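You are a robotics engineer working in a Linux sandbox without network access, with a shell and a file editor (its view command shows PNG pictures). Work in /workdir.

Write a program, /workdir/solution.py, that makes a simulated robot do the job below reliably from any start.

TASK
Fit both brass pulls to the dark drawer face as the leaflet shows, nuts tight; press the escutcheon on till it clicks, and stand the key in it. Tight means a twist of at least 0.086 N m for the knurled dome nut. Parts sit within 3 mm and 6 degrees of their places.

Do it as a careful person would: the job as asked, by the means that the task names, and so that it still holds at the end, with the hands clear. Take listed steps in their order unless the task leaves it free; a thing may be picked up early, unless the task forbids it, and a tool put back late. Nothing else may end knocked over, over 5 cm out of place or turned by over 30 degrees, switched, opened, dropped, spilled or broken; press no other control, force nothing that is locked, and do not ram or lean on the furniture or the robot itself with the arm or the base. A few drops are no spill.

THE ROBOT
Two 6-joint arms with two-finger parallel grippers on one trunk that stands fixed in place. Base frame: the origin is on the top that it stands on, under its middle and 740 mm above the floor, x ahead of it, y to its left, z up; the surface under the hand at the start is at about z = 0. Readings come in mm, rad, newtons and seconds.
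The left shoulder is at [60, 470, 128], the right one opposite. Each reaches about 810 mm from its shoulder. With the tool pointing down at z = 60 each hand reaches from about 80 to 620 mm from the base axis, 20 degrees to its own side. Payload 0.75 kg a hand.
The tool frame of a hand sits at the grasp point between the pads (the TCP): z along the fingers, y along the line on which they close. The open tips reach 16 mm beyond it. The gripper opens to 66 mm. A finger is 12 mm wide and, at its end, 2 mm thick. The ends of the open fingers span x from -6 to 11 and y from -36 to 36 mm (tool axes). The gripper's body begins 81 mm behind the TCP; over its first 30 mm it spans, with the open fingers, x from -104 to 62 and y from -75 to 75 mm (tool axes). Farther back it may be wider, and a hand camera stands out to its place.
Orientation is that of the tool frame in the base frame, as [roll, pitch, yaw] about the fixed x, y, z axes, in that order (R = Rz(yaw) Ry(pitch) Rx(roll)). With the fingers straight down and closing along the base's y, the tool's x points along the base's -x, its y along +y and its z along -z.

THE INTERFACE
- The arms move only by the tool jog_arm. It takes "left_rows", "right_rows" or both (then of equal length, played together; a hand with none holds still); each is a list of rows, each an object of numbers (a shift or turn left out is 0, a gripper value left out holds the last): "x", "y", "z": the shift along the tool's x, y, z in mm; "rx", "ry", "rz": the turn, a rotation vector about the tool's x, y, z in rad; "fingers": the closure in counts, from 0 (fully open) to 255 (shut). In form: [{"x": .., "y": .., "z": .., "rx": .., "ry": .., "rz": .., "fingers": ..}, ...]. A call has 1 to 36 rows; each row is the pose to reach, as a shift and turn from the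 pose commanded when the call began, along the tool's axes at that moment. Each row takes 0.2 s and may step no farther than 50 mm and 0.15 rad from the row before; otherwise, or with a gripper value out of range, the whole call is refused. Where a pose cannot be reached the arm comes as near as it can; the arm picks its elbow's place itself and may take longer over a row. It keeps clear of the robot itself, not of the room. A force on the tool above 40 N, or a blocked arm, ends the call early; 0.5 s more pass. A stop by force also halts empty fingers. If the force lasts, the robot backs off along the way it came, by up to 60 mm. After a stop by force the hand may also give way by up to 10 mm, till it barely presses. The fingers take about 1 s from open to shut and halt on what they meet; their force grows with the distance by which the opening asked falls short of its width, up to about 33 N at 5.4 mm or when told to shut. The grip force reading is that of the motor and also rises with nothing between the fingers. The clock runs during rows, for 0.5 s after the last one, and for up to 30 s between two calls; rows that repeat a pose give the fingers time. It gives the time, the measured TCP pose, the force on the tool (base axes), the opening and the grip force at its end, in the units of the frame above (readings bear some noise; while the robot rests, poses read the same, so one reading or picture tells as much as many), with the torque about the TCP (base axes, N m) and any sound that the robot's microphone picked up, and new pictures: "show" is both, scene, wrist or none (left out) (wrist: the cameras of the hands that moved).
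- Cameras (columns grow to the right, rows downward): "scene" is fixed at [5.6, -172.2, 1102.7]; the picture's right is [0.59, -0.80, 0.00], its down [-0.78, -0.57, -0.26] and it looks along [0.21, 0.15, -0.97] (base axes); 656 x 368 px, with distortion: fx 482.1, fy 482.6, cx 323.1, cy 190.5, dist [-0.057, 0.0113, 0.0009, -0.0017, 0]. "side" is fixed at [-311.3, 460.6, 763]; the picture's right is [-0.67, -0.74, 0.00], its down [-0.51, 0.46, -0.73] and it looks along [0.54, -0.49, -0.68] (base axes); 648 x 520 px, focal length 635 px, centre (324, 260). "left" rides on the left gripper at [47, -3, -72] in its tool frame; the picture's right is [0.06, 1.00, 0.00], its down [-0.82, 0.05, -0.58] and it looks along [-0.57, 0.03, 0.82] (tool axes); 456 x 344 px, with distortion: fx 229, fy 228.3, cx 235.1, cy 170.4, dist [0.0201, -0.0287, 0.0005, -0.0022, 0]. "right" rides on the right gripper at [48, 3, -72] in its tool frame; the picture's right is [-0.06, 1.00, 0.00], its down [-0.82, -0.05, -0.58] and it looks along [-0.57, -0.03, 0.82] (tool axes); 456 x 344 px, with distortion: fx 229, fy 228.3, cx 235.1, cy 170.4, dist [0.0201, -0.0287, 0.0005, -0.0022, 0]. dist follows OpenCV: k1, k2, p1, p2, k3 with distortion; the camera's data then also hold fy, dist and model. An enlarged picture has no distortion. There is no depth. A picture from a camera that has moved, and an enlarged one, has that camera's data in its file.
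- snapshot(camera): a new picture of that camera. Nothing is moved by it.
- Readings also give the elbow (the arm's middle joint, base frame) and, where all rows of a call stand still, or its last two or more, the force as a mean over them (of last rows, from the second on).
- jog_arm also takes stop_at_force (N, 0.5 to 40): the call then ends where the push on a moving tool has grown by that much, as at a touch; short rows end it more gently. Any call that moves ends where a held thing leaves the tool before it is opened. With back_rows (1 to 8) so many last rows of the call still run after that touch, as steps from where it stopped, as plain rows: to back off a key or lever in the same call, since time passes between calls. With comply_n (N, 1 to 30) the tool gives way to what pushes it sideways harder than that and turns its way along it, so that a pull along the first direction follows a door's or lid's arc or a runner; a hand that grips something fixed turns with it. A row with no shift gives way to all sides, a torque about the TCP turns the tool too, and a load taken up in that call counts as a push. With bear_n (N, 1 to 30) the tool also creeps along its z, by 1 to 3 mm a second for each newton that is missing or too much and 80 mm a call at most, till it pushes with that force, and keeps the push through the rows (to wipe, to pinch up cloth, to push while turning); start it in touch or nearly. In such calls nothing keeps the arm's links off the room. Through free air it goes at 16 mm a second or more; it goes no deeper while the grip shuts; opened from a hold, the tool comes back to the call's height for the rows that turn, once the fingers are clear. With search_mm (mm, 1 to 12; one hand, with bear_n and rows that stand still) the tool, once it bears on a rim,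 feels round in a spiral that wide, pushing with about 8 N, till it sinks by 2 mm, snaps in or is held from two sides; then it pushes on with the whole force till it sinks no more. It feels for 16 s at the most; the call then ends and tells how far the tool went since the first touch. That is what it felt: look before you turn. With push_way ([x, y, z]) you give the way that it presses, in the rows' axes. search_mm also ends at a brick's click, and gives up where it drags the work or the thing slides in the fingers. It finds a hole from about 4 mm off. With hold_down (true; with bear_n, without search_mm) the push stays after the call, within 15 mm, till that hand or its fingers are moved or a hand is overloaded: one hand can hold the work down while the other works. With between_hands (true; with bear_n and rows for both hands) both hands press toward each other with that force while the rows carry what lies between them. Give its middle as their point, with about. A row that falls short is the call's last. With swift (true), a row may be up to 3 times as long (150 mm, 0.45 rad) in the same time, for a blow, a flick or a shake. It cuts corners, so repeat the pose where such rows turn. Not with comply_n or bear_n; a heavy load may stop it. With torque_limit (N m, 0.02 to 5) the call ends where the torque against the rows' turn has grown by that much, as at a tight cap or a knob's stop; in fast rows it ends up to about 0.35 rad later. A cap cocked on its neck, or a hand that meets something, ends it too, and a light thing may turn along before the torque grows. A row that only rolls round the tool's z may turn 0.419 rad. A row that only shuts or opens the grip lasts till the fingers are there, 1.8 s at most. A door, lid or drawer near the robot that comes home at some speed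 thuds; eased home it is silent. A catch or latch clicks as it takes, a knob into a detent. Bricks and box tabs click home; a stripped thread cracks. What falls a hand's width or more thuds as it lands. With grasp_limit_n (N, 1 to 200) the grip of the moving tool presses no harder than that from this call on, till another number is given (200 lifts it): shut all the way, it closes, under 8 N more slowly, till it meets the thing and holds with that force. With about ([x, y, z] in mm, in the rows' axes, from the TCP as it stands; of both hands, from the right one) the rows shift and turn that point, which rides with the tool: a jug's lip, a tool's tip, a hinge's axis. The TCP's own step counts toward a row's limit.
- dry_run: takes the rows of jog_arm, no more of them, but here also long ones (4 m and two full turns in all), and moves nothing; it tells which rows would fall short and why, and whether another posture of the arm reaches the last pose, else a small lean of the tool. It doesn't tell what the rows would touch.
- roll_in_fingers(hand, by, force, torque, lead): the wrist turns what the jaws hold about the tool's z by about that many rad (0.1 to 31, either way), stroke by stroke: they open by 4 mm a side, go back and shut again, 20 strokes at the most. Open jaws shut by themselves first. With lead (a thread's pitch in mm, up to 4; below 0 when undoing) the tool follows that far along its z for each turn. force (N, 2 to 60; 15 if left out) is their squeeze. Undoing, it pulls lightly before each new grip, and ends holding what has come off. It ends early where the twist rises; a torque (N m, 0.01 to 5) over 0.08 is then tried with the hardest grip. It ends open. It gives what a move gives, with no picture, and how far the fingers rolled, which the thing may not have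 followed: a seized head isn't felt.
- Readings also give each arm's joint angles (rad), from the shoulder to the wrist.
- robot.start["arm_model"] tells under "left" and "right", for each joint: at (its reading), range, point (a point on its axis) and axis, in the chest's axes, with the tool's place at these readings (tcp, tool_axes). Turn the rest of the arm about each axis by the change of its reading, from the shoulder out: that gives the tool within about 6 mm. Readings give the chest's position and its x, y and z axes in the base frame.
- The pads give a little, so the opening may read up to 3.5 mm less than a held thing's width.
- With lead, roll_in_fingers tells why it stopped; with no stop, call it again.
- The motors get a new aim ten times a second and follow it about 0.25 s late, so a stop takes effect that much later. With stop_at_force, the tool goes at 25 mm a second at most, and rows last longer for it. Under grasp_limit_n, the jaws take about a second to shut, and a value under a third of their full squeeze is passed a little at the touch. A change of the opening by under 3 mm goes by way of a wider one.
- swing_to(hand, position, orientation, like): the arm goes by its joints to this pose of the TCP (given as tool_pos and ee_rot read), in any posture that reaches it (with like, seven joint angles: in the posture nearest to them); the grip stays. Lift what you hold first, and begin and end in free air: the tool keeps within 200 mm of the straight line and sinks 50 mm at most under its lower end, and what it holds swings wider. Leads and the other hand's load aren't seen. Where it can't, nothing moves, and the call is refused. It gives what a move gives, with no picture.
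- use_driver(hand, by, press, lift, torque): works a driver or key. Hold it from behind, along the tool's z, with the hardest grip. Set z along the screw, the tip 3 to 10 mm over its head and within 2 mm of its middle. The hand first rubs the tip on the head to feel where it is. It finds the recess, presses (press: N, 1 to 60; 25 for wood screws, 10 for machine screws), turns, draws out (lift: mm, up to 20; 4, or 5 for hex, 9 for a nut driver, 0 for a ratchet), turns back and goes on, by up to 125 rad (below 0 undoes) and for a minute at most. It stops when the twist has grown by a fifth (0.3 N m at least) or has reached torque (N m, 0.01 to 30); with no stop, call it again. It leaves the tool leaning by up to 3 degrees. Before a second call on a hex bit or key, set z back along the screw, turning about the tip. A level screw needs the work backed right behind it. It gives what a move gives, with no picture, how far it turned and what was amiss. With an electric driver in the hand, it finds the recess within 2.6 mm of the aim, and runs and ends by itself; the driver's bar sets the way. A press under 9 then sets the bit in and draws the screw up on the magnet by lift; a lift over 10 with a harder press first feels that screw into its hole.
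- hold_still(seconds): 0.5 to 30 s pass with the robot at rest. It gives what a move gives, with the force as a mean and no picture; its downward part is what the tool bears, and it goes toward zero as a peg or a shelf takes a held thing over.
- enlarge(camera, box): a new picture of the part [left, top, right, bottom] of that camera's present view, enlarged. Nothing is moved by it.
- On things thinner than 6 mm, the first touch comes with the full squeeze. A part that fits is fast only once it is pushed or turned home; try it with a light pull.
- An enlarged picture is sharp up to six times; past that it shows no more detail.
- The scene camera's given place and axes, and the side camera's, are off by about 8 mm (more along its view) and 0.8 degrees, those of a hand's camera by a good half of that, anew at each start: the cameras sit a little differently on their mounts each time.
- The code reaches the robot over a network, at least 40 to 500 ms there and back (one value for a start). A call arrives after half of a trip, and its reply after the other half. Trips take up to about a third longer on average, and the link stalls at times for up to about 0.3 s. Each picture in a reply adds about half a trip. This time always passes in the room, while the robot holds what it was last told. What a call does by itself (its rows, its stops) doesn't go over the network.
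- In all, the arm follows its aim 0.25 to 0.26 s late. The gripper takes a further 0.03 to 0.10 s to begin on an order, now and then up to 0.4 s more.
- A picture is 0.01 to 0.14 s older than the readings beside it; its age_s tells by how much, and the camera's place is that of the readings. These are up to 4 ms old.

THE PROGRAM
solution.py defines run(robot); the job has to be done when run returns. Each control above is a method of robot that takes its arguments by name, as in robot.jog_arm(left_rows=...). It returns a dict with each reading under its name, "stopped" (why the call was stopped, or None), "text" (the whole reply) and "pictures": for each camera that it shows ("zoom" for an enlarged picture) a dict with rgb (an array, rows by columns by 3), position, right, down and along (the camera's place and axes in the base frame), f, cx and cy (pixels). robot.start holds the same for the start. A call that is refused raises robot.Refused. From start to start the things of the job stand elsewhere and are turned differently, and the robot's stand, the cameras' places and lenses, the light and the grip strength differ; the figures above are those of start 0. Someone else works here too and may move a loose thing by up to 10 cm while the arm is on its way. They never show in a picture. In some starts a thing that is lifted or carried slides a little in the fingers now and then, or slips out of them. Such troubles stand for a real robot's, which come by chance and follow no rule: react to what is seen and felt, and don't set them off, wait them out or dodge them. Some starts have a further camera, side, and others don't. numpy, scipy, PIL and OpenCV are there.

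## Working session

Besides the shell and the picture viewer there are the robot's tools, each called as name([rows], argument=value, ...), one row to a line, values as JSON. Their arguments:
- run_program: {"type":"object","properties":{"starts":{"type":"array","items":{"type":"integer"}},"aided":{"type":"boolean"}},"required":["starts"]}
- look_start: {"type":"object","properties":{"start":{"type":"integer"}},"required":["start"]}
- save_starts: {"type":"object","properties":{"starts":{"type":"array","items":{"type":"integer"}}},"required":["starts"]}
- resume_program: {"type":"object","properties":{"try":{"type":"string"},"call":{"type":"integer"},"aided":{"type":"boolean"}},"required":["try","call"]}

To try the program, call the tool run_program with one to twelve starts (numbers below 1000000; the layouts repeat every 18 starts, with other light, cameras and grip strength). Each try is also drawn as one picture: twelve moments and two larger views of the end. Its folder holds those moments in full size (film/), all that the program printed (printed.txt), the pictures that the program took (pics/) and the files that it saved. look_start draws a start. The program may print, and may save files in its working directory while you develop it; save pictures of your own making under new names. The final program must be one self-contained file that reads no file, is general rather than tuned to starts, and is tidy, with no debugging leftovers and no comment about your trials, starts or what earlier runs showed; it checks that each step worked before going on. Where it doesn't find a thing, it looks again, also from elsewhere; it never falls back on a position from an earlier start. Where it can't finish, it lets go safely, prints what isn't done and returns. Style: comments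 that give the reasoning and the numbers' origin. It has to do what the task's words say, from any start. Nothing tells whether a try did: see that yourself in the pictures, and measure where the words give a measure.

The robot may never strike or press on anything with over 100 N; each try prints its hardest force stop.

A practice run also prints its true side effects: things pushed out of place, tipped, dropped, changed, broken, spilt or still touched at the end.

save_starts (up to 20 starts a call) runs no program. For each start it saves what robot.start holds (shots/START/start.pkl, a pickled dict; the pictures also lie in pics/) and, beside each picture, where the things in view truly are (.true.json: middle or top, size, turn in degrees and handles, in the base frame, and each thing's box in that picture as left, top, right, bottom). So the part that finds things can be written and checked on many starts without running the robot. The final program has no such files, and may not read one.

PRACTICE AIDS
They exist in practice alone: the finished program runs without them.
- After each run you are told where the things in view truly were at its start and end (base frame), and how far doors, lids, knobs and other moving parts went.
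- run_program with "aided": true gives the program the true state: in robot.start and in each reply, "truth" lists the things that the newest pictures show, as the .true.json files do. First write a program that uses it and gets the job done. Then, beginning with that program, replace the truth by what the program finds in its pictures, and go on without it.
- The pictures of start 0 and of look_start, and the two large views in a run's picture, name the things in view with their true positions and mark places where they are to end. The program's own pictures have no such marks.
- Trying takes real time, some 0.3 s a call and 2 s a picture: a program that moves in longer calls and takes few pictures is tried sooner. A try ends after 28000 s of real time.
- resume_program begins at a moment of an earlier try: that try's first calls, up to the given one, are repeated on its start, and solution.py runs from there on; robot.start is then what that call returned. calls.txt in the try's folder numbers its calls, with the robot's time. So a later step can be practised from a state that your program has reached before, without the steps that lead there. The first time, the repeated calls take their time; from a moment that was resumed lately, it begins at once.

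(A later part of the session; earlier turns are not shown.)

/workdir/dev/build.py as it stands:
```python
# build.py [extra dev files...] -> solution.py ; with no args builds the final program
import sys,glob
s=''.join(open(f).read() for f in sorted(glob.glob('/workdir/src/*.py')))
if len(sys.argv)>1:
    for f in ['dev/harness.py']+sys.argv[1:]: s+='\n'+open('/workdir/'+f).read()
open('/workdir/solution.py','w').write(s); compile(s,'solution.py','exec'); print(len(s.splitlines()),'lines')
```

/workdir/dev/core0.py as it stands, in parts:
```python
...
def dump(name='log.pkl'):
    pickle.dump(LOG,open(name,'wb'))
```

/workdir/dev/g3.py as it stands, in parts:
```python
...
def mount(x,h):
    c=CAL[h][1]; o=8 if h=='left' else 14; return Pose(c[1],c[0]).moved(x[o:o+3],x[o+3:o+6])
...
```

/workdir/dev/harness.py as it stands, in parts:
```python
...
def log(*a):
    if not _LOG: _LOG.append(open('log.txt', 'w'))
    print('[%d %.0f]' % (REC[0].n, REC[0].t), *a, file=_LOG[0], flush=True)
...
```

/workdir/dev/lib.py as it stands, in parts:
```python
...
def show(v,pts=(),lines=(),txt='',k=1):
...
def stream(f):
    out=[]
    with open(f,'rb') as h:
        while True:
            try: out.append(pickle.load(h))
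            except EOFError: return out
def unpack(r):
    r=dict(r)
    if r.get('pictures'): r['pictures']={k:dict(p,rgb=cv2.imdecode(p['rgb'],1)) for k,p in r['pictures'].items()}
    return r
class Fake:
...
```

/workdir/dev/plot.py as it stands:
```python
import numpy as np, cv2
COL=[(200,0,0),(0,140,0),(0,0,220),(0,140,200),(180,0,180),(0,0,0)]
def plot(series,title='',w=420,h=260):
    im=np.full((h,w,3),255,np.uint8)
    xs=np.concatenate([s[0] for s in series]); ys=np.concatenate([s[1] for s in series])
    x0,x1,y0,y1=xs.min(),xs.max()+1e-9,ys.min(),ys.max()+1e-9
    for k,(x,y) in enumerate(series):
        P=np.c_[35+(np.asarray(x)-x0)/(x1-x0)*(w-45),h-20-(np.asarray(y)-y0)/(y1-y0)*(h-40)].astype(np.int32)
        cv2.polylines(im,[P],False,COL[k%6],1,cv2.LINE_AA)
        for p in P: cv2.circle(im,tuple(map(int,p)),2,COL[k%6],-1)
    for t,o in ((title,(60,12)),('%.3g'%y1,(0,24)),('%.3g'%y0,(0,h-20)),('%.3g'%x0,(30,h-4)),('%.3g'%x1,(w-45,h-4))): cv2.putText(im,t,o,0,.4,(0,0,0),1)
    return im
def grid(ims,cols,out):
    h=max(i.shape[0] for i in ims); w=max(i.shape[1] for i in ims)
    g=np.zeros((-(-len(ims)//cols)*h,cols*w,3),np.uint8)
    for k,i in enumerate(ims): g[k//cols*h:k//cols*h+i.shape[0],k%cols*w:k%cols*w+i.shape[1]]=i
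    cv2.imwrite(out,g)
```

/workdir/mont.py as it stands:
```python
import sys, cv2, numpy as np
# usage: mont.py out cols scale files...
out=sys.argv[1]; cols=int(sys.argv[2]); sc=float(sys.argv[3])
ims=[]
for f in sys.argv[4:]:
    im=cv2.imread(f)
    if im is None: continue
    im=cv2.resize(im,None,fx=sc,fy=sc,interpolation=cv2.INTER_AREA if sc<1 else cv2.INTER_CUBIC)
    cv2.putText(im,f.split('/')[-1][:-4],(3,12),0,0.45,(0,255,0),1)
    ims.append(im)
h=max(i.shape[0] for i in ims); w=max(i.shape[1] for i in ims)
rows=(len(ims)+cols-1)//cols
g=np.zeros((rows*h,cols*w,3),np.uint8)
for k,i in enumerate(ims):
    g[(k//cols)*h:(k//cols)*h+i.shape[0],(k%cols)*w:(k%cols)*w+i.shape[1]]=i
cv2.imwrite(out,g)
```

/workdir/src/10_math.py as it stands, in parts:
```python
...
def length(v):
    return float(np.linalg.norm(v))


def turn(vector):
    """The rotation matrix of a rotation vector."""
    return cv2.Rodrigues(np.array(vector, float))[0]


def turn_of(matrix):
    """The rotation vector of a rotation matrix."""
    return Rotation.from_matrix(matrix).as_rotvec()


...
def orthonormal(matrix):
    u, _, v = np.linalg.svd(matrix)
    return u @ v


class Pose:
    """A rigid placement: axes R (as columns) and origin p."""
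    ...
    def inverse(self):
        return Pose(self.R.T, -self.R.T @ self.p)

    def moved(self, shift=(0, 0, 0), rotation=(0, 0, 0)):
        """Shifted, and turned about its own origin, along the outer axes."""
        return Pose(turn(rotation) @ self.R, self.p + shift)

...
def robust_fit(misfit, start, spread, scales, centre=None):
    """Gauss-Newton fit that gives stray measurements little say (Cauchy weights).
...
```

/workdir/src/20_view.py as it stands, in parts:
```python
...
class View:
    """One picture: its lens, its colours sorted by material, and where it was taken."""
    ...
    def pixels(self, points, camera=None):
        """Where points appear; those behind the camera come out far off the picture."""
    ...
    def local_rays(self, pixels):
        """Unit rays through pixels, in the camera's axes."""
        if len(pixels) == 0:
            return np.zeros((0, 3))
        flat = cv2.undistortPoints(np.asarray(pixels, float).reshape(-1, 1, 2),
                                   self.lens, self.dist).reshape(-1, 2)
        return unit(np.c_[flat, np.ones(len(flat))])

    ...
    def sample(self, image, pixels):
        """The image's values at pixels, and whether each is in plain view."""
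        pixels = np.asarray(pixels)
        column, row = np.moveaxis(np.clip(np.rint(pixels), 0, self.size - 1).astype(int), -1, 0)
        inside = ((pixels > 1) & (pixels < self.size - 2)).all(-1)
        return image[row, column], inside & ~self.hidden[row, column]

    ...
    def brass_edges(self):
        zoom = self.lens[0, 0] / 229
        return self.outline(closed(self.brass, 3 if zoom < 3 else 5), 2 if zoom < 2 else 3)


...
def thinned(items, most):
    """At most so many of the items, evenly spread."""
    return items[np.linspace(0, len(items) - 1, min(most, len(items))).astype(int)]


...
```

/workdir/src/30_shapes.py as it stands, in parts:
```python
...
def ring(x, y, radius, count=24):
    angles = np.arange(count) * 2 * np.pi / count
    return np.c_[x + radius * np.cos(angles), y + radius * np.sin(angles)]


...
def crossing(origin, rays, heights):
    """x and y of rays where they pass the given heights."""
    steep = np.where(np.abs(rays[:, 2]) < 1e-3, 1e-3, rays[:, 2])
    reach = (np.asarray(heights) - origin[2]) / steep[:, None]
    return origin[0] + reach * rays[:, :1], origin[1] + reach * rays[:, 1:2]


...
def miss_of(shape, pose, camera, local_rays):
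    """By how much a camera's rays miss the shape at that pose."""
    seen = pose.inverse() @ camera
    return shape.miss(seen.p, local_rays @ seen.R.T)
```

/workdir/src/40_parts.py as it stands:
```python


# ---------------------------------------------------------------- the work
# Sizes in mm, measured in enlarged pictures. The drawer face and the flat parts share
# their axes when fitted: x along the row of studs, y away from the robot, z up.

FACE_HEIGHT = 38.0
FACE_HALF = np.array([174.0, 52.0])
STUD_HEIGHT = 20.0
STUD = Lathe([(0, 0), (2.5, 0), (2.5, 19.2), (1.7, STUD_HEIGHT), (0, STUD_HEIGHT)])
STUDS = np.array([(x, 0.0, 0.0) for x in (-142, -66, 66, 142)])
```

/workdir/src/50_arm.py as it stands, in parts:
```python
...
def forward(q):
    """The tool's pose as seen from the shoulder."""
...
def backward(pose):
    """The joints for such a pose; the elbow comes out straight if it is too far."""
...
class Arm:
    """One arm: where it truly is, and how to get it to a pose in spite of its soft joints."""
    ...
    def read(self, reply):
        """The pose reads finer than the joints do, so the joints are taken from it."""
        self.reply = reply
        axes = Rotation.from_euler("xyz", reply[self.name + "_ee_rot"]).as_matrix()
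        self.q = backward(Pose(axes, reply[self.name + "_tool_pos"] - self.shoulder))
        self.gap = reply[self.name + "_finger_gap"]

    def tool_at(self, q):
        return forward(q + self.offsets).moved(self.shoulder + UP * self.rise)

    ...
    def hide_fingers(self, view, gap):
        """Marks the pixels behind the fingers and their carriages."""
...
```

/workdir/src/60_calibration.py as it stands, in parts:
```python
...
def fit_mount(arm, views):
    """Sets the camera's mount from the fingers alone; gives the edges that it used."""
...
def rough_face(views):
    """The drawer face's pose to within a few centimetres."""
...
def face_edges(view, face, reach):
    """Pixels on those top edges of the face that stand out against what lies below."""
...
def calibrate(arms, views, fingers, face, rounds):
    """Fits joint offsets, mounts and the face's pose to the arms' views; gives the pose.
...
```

View /workdir/runs/008_start16/film.png

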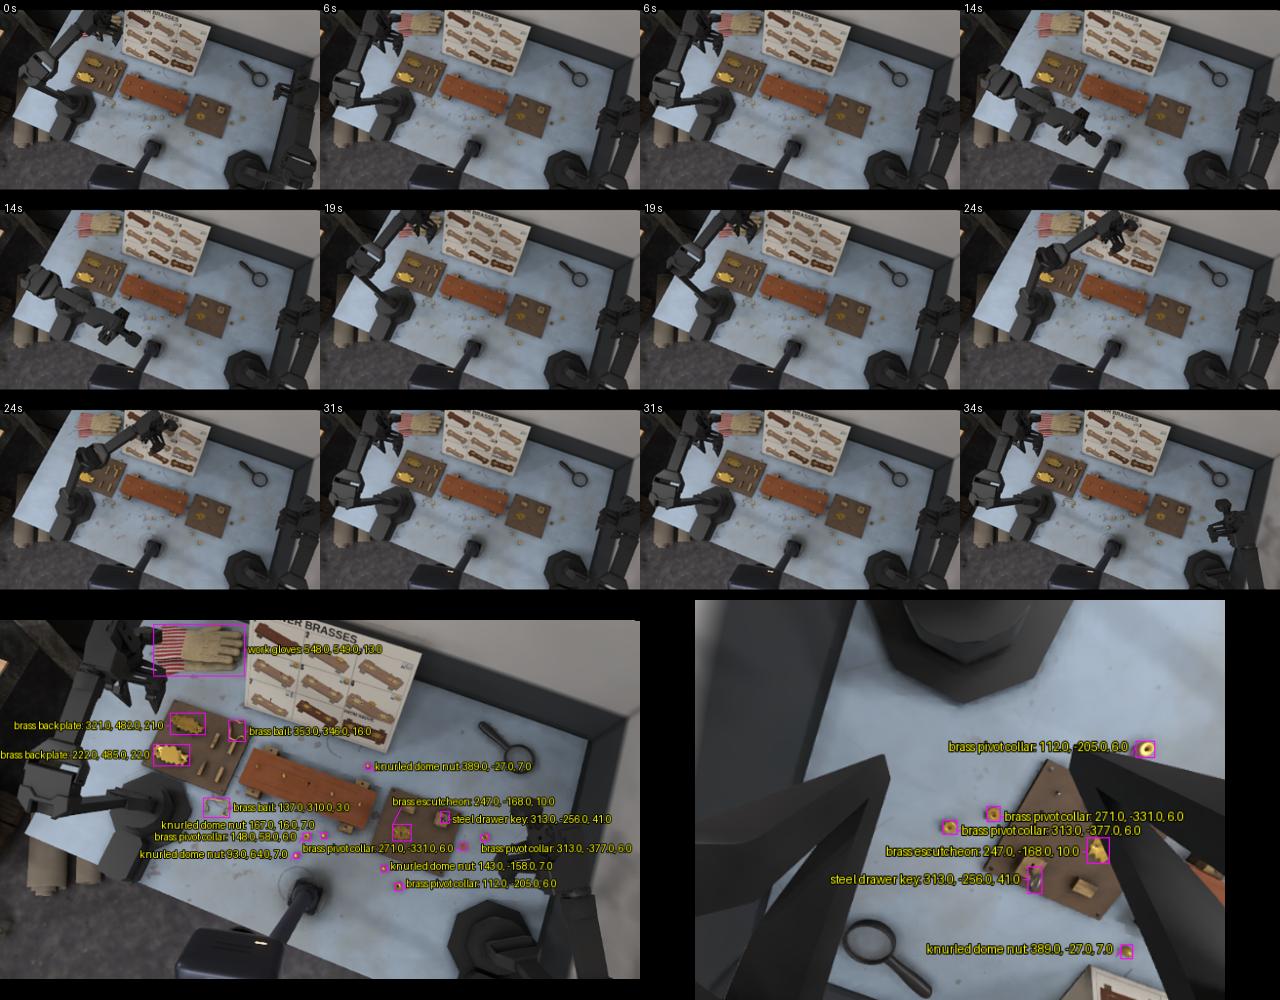

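```bash
cd /workdir
cat >> dev/lib.py <<'EOF'
def load_views(run):
    R=stream('/workdir/runs/%s/rec.pkl'%run); D=stream('/workdir/runs/%s/data.pkl'%run); st=unpack(R[0][2])
    arms=[Arm(Fake(st),h) for h in('left','right')]; out={a:[] for a in arms}
    for d in D:
        if d['tag']=='view':
            a=arms[d['arm']=='right']; p=list(unpack(R[d['n']][2])['pictures'].values())[0]
            v=View(p,a.tool_at(d['q'])@a.mount,d['q']); v.what=d['what']; a.hide_fingers(v,66); out[a].append(v)
    return arms,out
EOF
cat > dev/t4.py <<'EOF'
exec(open('dev/lib.py').read()); import time
for run in sys.argv[1:]:
  arms,V=load_views(run); fingers={}
  for a in arms:
    fingers[a]=fit_mount(a,[v for v in V[a] if v.what=='survey'])
    for v in V[a]: v.camera=a.tool_at(v.joints)@a.mount; a.hide_fingers(v,66)
  face=rough_face([v for a in arms for v in V[a] if v.what=='survey'])
  W={a:[v for v in V[a] if v.what!='zoom'] for a in arms}
  S0=STUDS.copy(); STUDS=STUDS[:0]
  face,err=calibrate(arms,W,fingers,face,[None,6,4,3,2]); STUDS=S0; print(run,face.p,face.yaw,err,arms[0].rise)
  for a in arms:
    print(a.offsets*57.3,a.mount.p)
    for v in V[a]: v.camera=a.tool_at(v.joints)@a.mount
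  # board size
  E=[(v,v.local_rays(face_edges(v,face,2))) for a in arms for v in W[a] if v.what=='face']
  P=np.concatenate([np.concatenate(crossing((face.inverse()@v.camera).p,r@(face.inverse()@v.camera).R.T,[0.]),1) for v,r in E])
  b=np.abs(P)-FACE_HALF
  for k in(0,1):
    for s in(-1,1): z=b[(b.argmax(1)==k)&(P[:,k]*s>0),k]; print('edge',k,s,len(z),np.median(z).round(2),np.median(np.abs(z-np.median(z))).round(2),end='; ')
  print(); ims=[]
  for k,s in enumerate(STUDS):
    a=arms[int(k>=2)]; Z=[v for v in V[a] if v.what=='zoom']; p=face(s)
    O=[(v,r[np.abs(miss_of(STUD,Pose(p=p),v.camera,r))<8]) for v in Z for r in [v.local_rays(v.brass_edges)]]; O=[(v,thinned(r,60)) for v,r in O if len(r)>20]
    def mis(x):
        return np.concatenate([miss_of(STUD,Pose(p=p+x[:3]),v.camera,r) for v,r in O])
    x,r=robust_fit(mis,np.zeros(3),[5,5,2],[4,2,2,1,1,.5,.3,.2,.2,.1,.1]); print(k,face.inverse()(p+x),np.median(r).round(2),np.median(np.abs(r)).round(2),len(O))
    if k==2:
      for v,_ in O[:6]: ims.append(show(v,[v.brass_edges[::2]],[v.pixels(np.c_[ring(0,0,2.5,16),np.full(16,z)]+p+x) for z in(0,20)]))
grid(ims,3,'v/a.png')
EOF
python dev/t4.py 008_start0 008_start7 008_start10
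```

```text
008_start0 [ 315.31 -100.92   38.  ] -1.5740639848059181 0.1540349560053304 1.1646678694001378
[ 0.63 -0.61  0.13 -2.41 -0.25  0.45] [ 48.1   -4.94 -67.89]
[-0.82 -0.24 -0.03  1.93  0.54  1.21] [ 47.11   4.04 -64.95]
edge 0 -1 190 -0.01 0.22; edge 0 1 268 -0.02 0.26; edge 1 -1 779 -0.05 0.19; edge 1 1 1174 -0.01 0.14; 
0 [-141.66    3.66    1.1 ] -0.08 0.11 8
1 [-65.88   3.76   0.75] -0.1 0.15 8
2 [65.9   3.79  0.3 ] -0.04 0.2 12
3 [141.71   3.84   0.47] -0.12 0.19 12
008_start7 [ 313.57 -103.5    38.  ] -1.5835599994289153 0.15563061156606373 2.7387739660661086
[-0.66  0.3  -0.44 -0.7  -1.52  0.25] [ 52.31  -4.94 -72.86]
[-0.77  0.14  0.08  0.42  1.45  2.21] [ 48.07   5.43 -67.12]
edge 0 -1 189 0.1 0.26; edge 0 1 266 0.08 0.24; edge 1 -1 761 -0.09 0.16; edge 1 1 1154 -0.05 0.17; 
0 [-142.3     3.88    0.45] -0.05 0.17 8
1 [-66.43   3.96   0.57] -0.04 0.12 8
2 [65.99  4.04  0.03] -0.05 0.17 12
3 [141.96   4.02   0.24] -0.12 0.2 12
008_start10 [314.12   1.71  38.  ] -1.5638023328480577 0.14463857924438855 3.442073094193152
[ 1.13  0.26 -0.04 -2.4   1.03 -0.09] [ 51.91  -8.98 -80.07]
[-0.65 -0.04  0.32  2.7  -0.96 -1.65] [ 47.66   5.14 -66.04]
edge 0 -1 268 -0.0 0.18; edge 0 1 292 0.02 0.27; edge 1 -1 969 -0.08 0.18; edge 1 1 1378 -0.0 0.16; 
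0 [-141.86    3.94    1.12] -0.08 0.17 12
1 [-66.11   3.98   0.81] -0.08 0.15 12
2 [66.01  3.98  0.55] -0.04 0.16 12
3 [141.67   3.89   1.11] -0.09 0.16 12
```

View /workdir/v/a.png

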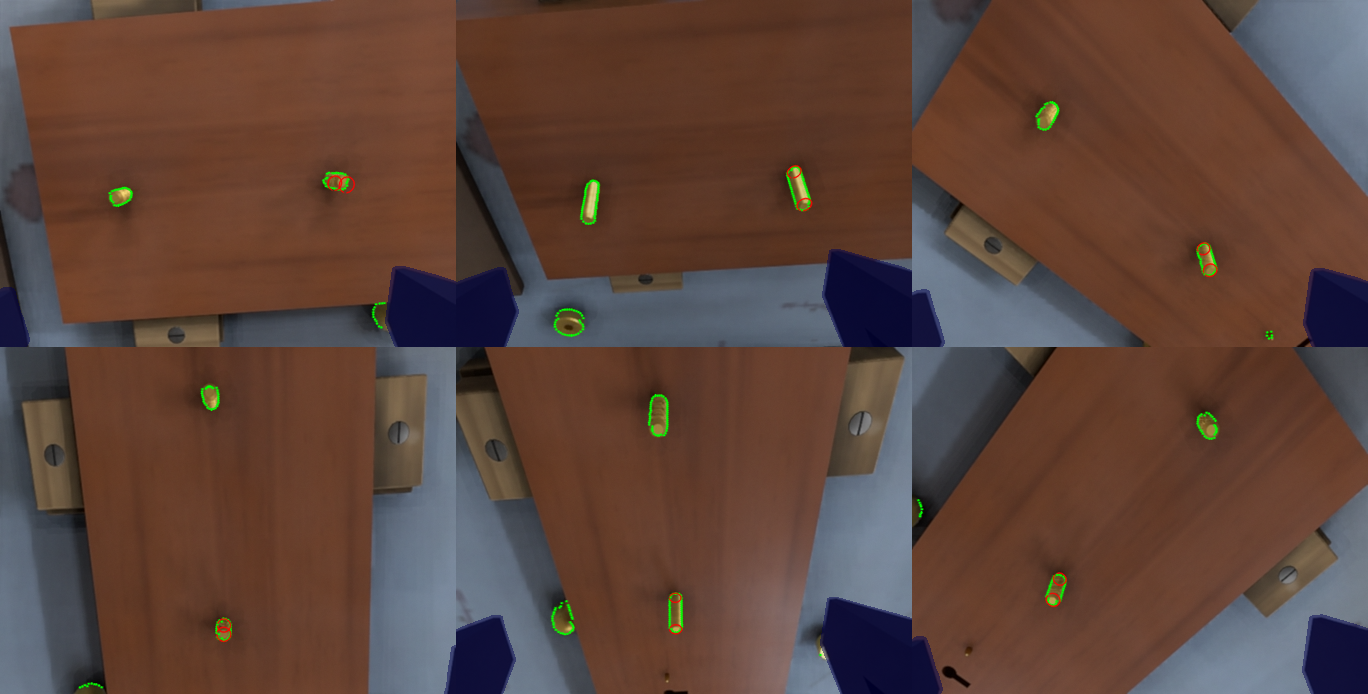

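```bash
cd /workdir && python - <<'EOF'
s=open('src/40_parts.py').read()
s=s.replace('STUD_HEIGHT = 20.0','STUD_HEIGHT = 21.0').replace('(2.5, 19.2), (1.7,','(2.5, 20.2), (1.7,').replace('(x, 0.0, 0.0) for x','(x, 4.0, 0.0) for x')
open('src/40_parts.py','w').write(s)
EOF
cat > dev/t5.py <<'EOF'
exec(open('dev/lib.py').read()); import time
ims=[]; OUT={}
for run in sys.argv[1:]:
  arms,V=load_views(run); fingers={}
  for a in arms:
    fingers[a]=fit_mount(a,[v for v in V[a] if v.what=='survey'])
    for v in V[a]: v.camera=a.tool_at(v.joints)@a.mount; a.hide_fingers(v,66)
  face=rough_face([v for a in arms for v in V[a] if v.what=='survey'])
  W={a:[v for v in V[a] if v.what!='zoom'] for a in arms}; t=time.time()
  face,err=calibrate(arms,W,fingers,face,[None,6,4,3,2]); print(run,face.p,face.yaw,err,arms[0].rise,time.time()-t)
  OUT[run]=(face.p,face.yaw,[(a.offsets,a.rise,a.mount.R,a.mount.p) for a in arms])
  for a in arms:
    print(a.offsets*57.3,a.mount.p)
    for v in V[a]: v.camera=a.tool_at(v.joints)@a.mount
    E=[]
    for v in V[a]:
      if v.what!='zoom': continue
      r=v.local_rays(v.brass_edges); O=[(face(s),thinned(r[np.abs(miss_of(STUD,Pose(p=face(s)),v.camera,r))<2],60)) for s in STUDS]; O=[o for o in O if len(o[1])>30]
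      x,_=robust_fit(lambda x:np.concatenate([miss_of(STUD,Pose(p=p+[*x,0]),v.camera,r) for p,r in O]),np.zeros(2),[2,2],[1,.5,.3,.2,.2,.1]); E.append(x)
    print(np.array(E).T)
  # keyhole ortho
  k=10; i,j=np.mgrid[0:36*k,0:50*k]
  for z in (0,):
    P=face(np.stack([j/k-25,26-i/k,0*i+z],-1)); acc=[]
    for a in arms:
      for v in V[a]:
        px=v.pixels(P); ok=v.sample(v.hidden,px)[1]
        if ok.mean()>.3 and v.lens[0,0]/length(v.camera.p-face.p)>1: im=cv2.remap(v.rgb,px.astype(np.float32),None,cv2.INTER_CUBIC); im[~ok]=np.nan; acc.append(im)
    im=np.uint8(np.clip(np.nan_to_num(np.nanmedian(acc,0))*1.6,0,255))[:,:,::-1].copy()
    for x in(-16,0,16):
      for y in range(0,25,4): cv2.circle(im,((x+25)*k,(26-y)*k),1,(0,255,0) if y!=12 else (255,255,255),-1)
    ims.append(im)
pickle.dump(OUT,open('dev/cal8.pkl','wb'))
grid(ims,3,'v/a.png')
EOF
python dev/t5.py 008_start0 008_start7 008_start10 2>&1 | grep -v Warn
cat > dev/t6.py <<'EOF'
exec(open('dev/lib.py').read())
D=[d for r in sys.argv[1:] for d in stream('runs/%s/data.pkl'%r) if d['tag']=='follow' and d['kw'].get('free',True) and len(d['path'])>1]
D=[d for d in D if np.abs(d['q']-d['aim']).max()<.08]
Q=np.array([d['q'] for d in D]); Lg=np.array([d['q']-d['aim'] for d in D])*1000; Wy=np.array([d['path'][-1]-d['path'][-2] for d in D]); r=np.array([length(forward(q).p[:2]) for q in Q])
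ims=[]
for j in range(6):
    x=r if j<2 else np.degrees(Q[:,1]+Q[:,2]) if j==2 else np.degrees(Q[:,1]+Q[:,2]+Q[:,4]) if j==4 else Q[:,5]
    S=[]
    for m in (Wy[:,j]>.003,Wy[:,j]<-.003,np.abs(Wy[:,j])<=.003):
        o=np.argsort(x[m]); 
        if m.any(): S.append((x[m][o],Lg[m,j][o]))
    ims.append(plot(S,'lag %d (blue +, green -)'%j))
grid(ims,3,'v/b.png'); E=np.array([d['q']-d['path'][-1] for d in D])*1000; print(E.mean(0),E.std(0))
EOF
python dev/t6.py 008_start0 008_start7 008_start10; python mont.py v/c.png 1 1 v/a.png v/b.png
```

```text
008_start0 [ 314.71 -101.13   38.  ] -1.5740947644629923 0.19506064293873687 1.4148067727141043 11.155617952346802
[ 0.6  -0.6   0.17 -2.45 -0.27  0.43] [ 48.12  -4.92 -67.92]
[[ 0.21 -0.18 -0.08 -0.42 -0.12 -0.17 -0.17 -0.18]
 [-0.06 -0.44 -0.51 -0.2  -0.78 -0.19 -0.35  0.06]]
[-0.85 -0.23  0.03  2.    0.57  1.18] [ 47.14   4.01 -64.95]
[[-0.25  0.48 -0.53  0.45  0.08 -0.28 -0.02  0.05 -0.14 -0.12  0.1  -0.03]
 [-0.31  0.06  0.14 -0.39  0.24 -0.03  0.24  0.23 -0.59 -0.09  0.03 -0.  ]]
008_start7 [ 313.29 -103.18   38.  ] -1.5828552125688462 0.18806490555967212 3.061079004846296 8.622197389602661
[-0.67  0.33 -0.44 -0.73 -1.5   0.21] [ 52.33  -4.91 -72.94]
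[[ 0.35  0.05  0.1   0.07  0.01  0.03 -0.28  0.25]
 [ 0.44 -0.15 -0.14  0.17 -0.1   0.07 -0.05  0.1 ]]
[-0.71  0.22  0.04  0.43  1.45  2.23] [ 48.07   5.42 -67.12]
[[ 0.19  0.24  0.02  0.03  0.06  0.21  0.11  0.   -0.46  0.2  -0.27  0.14]
 [ 0.14 -0.07 -0.2  -0.5   0.29 -0.28  0.26  0.24 -0.06 -0.04 -0.08  0.35]]
008_start10 [314.17   1.72  38.  ] -1.5637731114037436 0.17531139808889915 3.364613779689616 16.477127075195312
[ 1.13  0.22  0.01 -2.38  1.   -0.07] [ 51.9   -9.   -80.05]
[[ 0.12  0.26  0.07 -0.18 -0.01 -0.1   0.17 -0.16 -0.02 -0.04 -0.2   0.24]
 [ 0.14  0.01 -0.05  0.42 -0.25  0.13 -0.38 -0.4   0.16 -0.06  0.6  -0.05]]
[-0.68 -0.01  0.29  2.73 -0.93 -1.7 ] [ 47.69   5.16 -66.06]
[[-0.9   0.66  0.23  0.03 -0.02 -0.1   0.29  0.04 -0.11 -0.07  0.21 -0.02]
 [-1.39 -0.15  0.24 -0.25  0.12  0.42  0.53  0.2  -0.17  0.05 -0.19 -0.01]]
[-0.03  0.54  0.57  0.04 -0.34  0.08] [2.92 4.07 6.57 3.   4.61 3.47]
```

View /workdir/v/c.png

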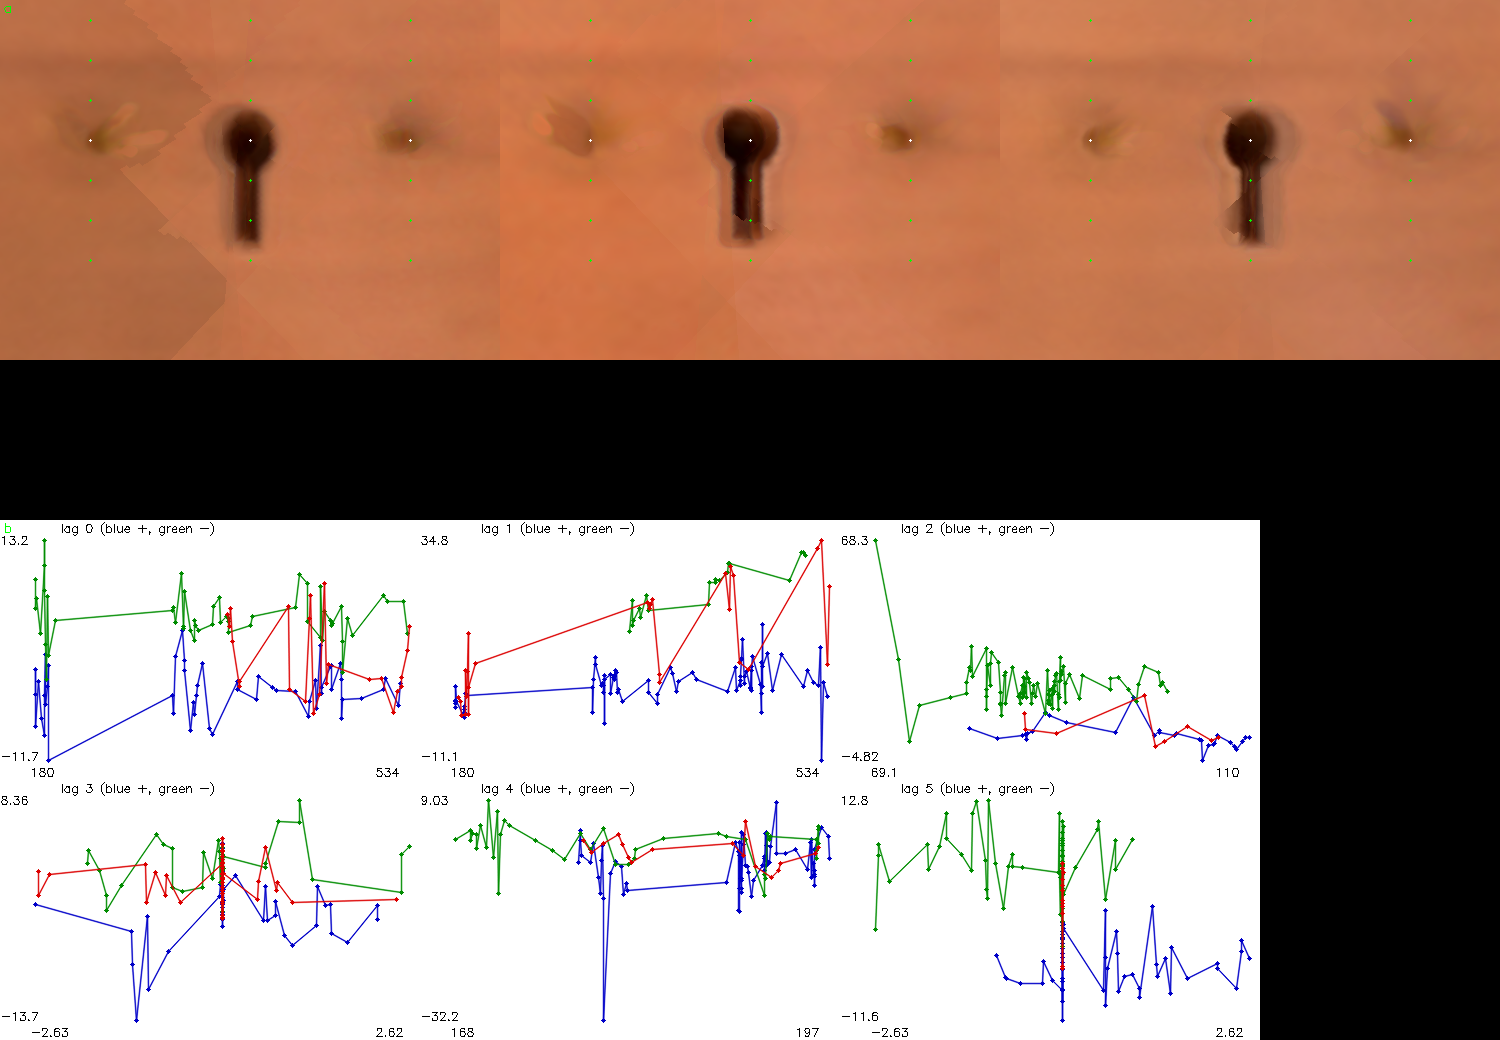

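```bash
cd /workdir && cat > dev/t7.py <<'EOF'
exec(open('dev/lib.py').read())
for run in sys.argv[1:]:
  R=stream('runs/%s/rec.pkl'%run)
  for h in('left','right'):
    A=[];B=[];M=[];last=None;Z=[]
    for k,(n,kw,r) in enumerate(R):
        if h+'_tool_pos' in r: last=r
        if n=='snapshot' and kw['camera']==h:
            p=r['pictures'][h]; Rt=Rotation.from_euler('xyz',last[h+'_ee_rot']).as_matrix(); C=orthonormal(np.c_[p['right'],p['down'],p['along']])
            A.append(np.c_[Rt,np.eye(3)]); B.append(p['position']-last[h+'_tool_pos']); M.append(turn_of(Rt.T@C))
            if k+1<len(R) and R[k+1][0]=='enlarge': Z.append(R[k+1][2]['pictures']['zoom']['position']-p['position'])
    x=np.linalg.lstsq(np.concatenate(A),np.concatenate(B),rcond=None)[0]; res=np.array(B)-np.array(A)@x
    print(run,h,x,'res',res.std(0),np.abs(res).max(0),'rot',np.mean(M,0).round(4)*1000,np.std(M,0)*1000,'zoom-snap',np.std(Z,0),np.abs(Z).max(0))
EOF
python dev/t7.py 008_start0 008_start7 008_start10
```

```text
008_start0 left [ 47.45  -2.83 -71.44   0.38  -0.86  -0.43] res [0.16 0.11 0.15] [0.28 0.28 0.32] rot [-489.3 -461.6 1460.2] [0.82 1.35 0.96] zoom-snap [0.03 0.03 0.  ] [0.1 0.1 0. ]
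008_start0 right [ 47.48   2.81 -71.83  -0.07  -0.22   0.75] res [0.15 0.12 0.12] [0.42 0.29 0.32] rot [-469.1 -497.1 1575.2] [1.59 1.21 0.7 ] zoom-snap [0.04 0.05 0.06] [0.1 0.1 0.1]
008_start7 left [ 47.44  -2.8  -71.33   0.04  -0.8   -0.18] res [0.13 0.23 0.19] [0.25 0.6  0.36] rot [-490.9 -461.2 1459.3] [0.85 0.91 0.74] zoom-snap [0.05 0.05 0.06] [0.1 0.1 0.1]
008_start7 right [ 47.45   2.88 -71.82  -0.16  -0.21   0.62] res [0.21 0.21 0.17] [0.58 0.4  0.36] rot [-469.5 -498.8 1573.8] [1.08 1.08 0.82] zoom-snap [0.04 0.06 0.08] [0.1 0.1 0.1]
008_start10 left [ 47.44  -2.88 -71.84  -0.7    0.03  -0.79] res [0.15 0.16 0.19] [0.28 0.35 0.45] rot [-490.5 -460.9 1458.6] [0.69 0.98 0.79] zoom-snap [0.1  0.23 0.13] [0.3 0.8 0.4]
008_start10 right [ 47.5    2.86 -71.83  -0.05   0.08   0.6 ] res [0.16 0.26 0.25] [0.38 0.74 0.63] rot [-470.1 -497.7 1573.7] [1.62 1.12 1.3 ] zoom-snap [0.12 0.06 0.05] [0.4 0.1 0.1]
```

```bash
cd /workdir && python - <<'EOF'
s=open('dev/lib.py').read()
s=s.replace("            v=View(p,a.tool_at(d['q'])","""            if CAMQ:
                M=Pose(turn((-.4902,-.4612,1.4594) if a.side>0 else (-.4696,-.4979,1.5742)),(47.47,-a.side*2.85,-71.7))
                d['q']=backward((Pose(orthonormal(np.c_[p['right'],p['down'],p['along']]),p['position'])@M.inverse()).moved(-a.shoulder))
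            v=View(p,a.tool_at(d['q'])""").replace("def load_views(run):","def load_views(run,CAMQ=True):")
open('dev/lib.py','w').write(s)
EOF
python dev/t5.py 008_start0 008_start7 008_start10 2>&1 | grep -v Warn
```

```text
008_start0 [ 315.73 -101.99   38.  ] -1.575881238657291 0.19716311197319797 1.8482757217838899 10.548300743103027
[ 0.64 -0.65  0.25 -2.36 -0.42  0.58] [ 48.12  -5.11 -68.04]
[[ 0.16 -0.26 -0.14 -0.26 -0.13 -0.2   0.02 -0.41]
 [-0.23 -0.38 -0.53 -0.15 -0.64 -0.25 -0.04  0.02]]
[-1.02 -0.14  0.11  1.95  0.37  1.04] [ 47.1    4.06 -64.86]
[[-0.08  0.26  0.25  0.1  -0.17 -0.02  0.04  0.17 -0.21 -0.23  0.12 -0.02]
 [-0.18  0.04  0.04 -0.14  0.1   0.23  0.23  0.13  0.24 -0.09  0.1   0.03]]
008_start7 [ 313.97 -103.8    38.  ] -1.5819396630982143 0.15835918923974315 2.472748759714052 13.373331546783447
[-0.61  0.25 -0.51 -0.76 -1.42  0.27] [ 52.32  -4.97 -73.  ]
[[ 0.42  0.03  0.17 -0.19  0.09  0.29  0.01 -0.13]
 [ 0.13  0.05 -0.05  0.4   0.21  0.06 -0.03  0.02]]
[-0.8   0.29  0.01  0.39  1.45  2.12] [ 48.17   5.35 -67.16]
[[-0.14  0.    0.36 -0.01  0.11 -0.17  0.04  0.07  0.13  0.09 -0.08 -0.14]
 [ 0.17  0.05  0.17 -0.22  0.16  0.33  0.18 -0.15 -0.07 -0.02  0.05  0.13]]
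008_start10 [313.82   1.95  38.  ] -1.5640908392965072 0.1603623724998955 3.6792794684785033 17.013086318969727
[ 1.15  0.18 -0.01 -2.35  1.    0.02] [ 51.85  -8.98 -80.07]
[[ 0.04  0.24  0.19 -0.06  0.03  0.12 -0.02 -0.01  0.17 -0.07  0.19  0.07]
 [-0.16 -0.14 -0.17 -0.06 -0.35 -0.06 -0.19 -0.18  0.35  0.13 -0.04  0.12]]
[-0.64  0.08  0.3   2.72 -0.93 -1.56] [ 47.63   5.05 -66.01]
[[-0.14  0.29  0.19  0.08 -0.02 -0.08 -0.03  0.09 -0.1  -0.12  0.2  -0.13]
 [-0.27  0.1   0.01 -0.16  0.26  0.2   0.36  0.09  0.16  0.11  0.12 -0.09]]
```

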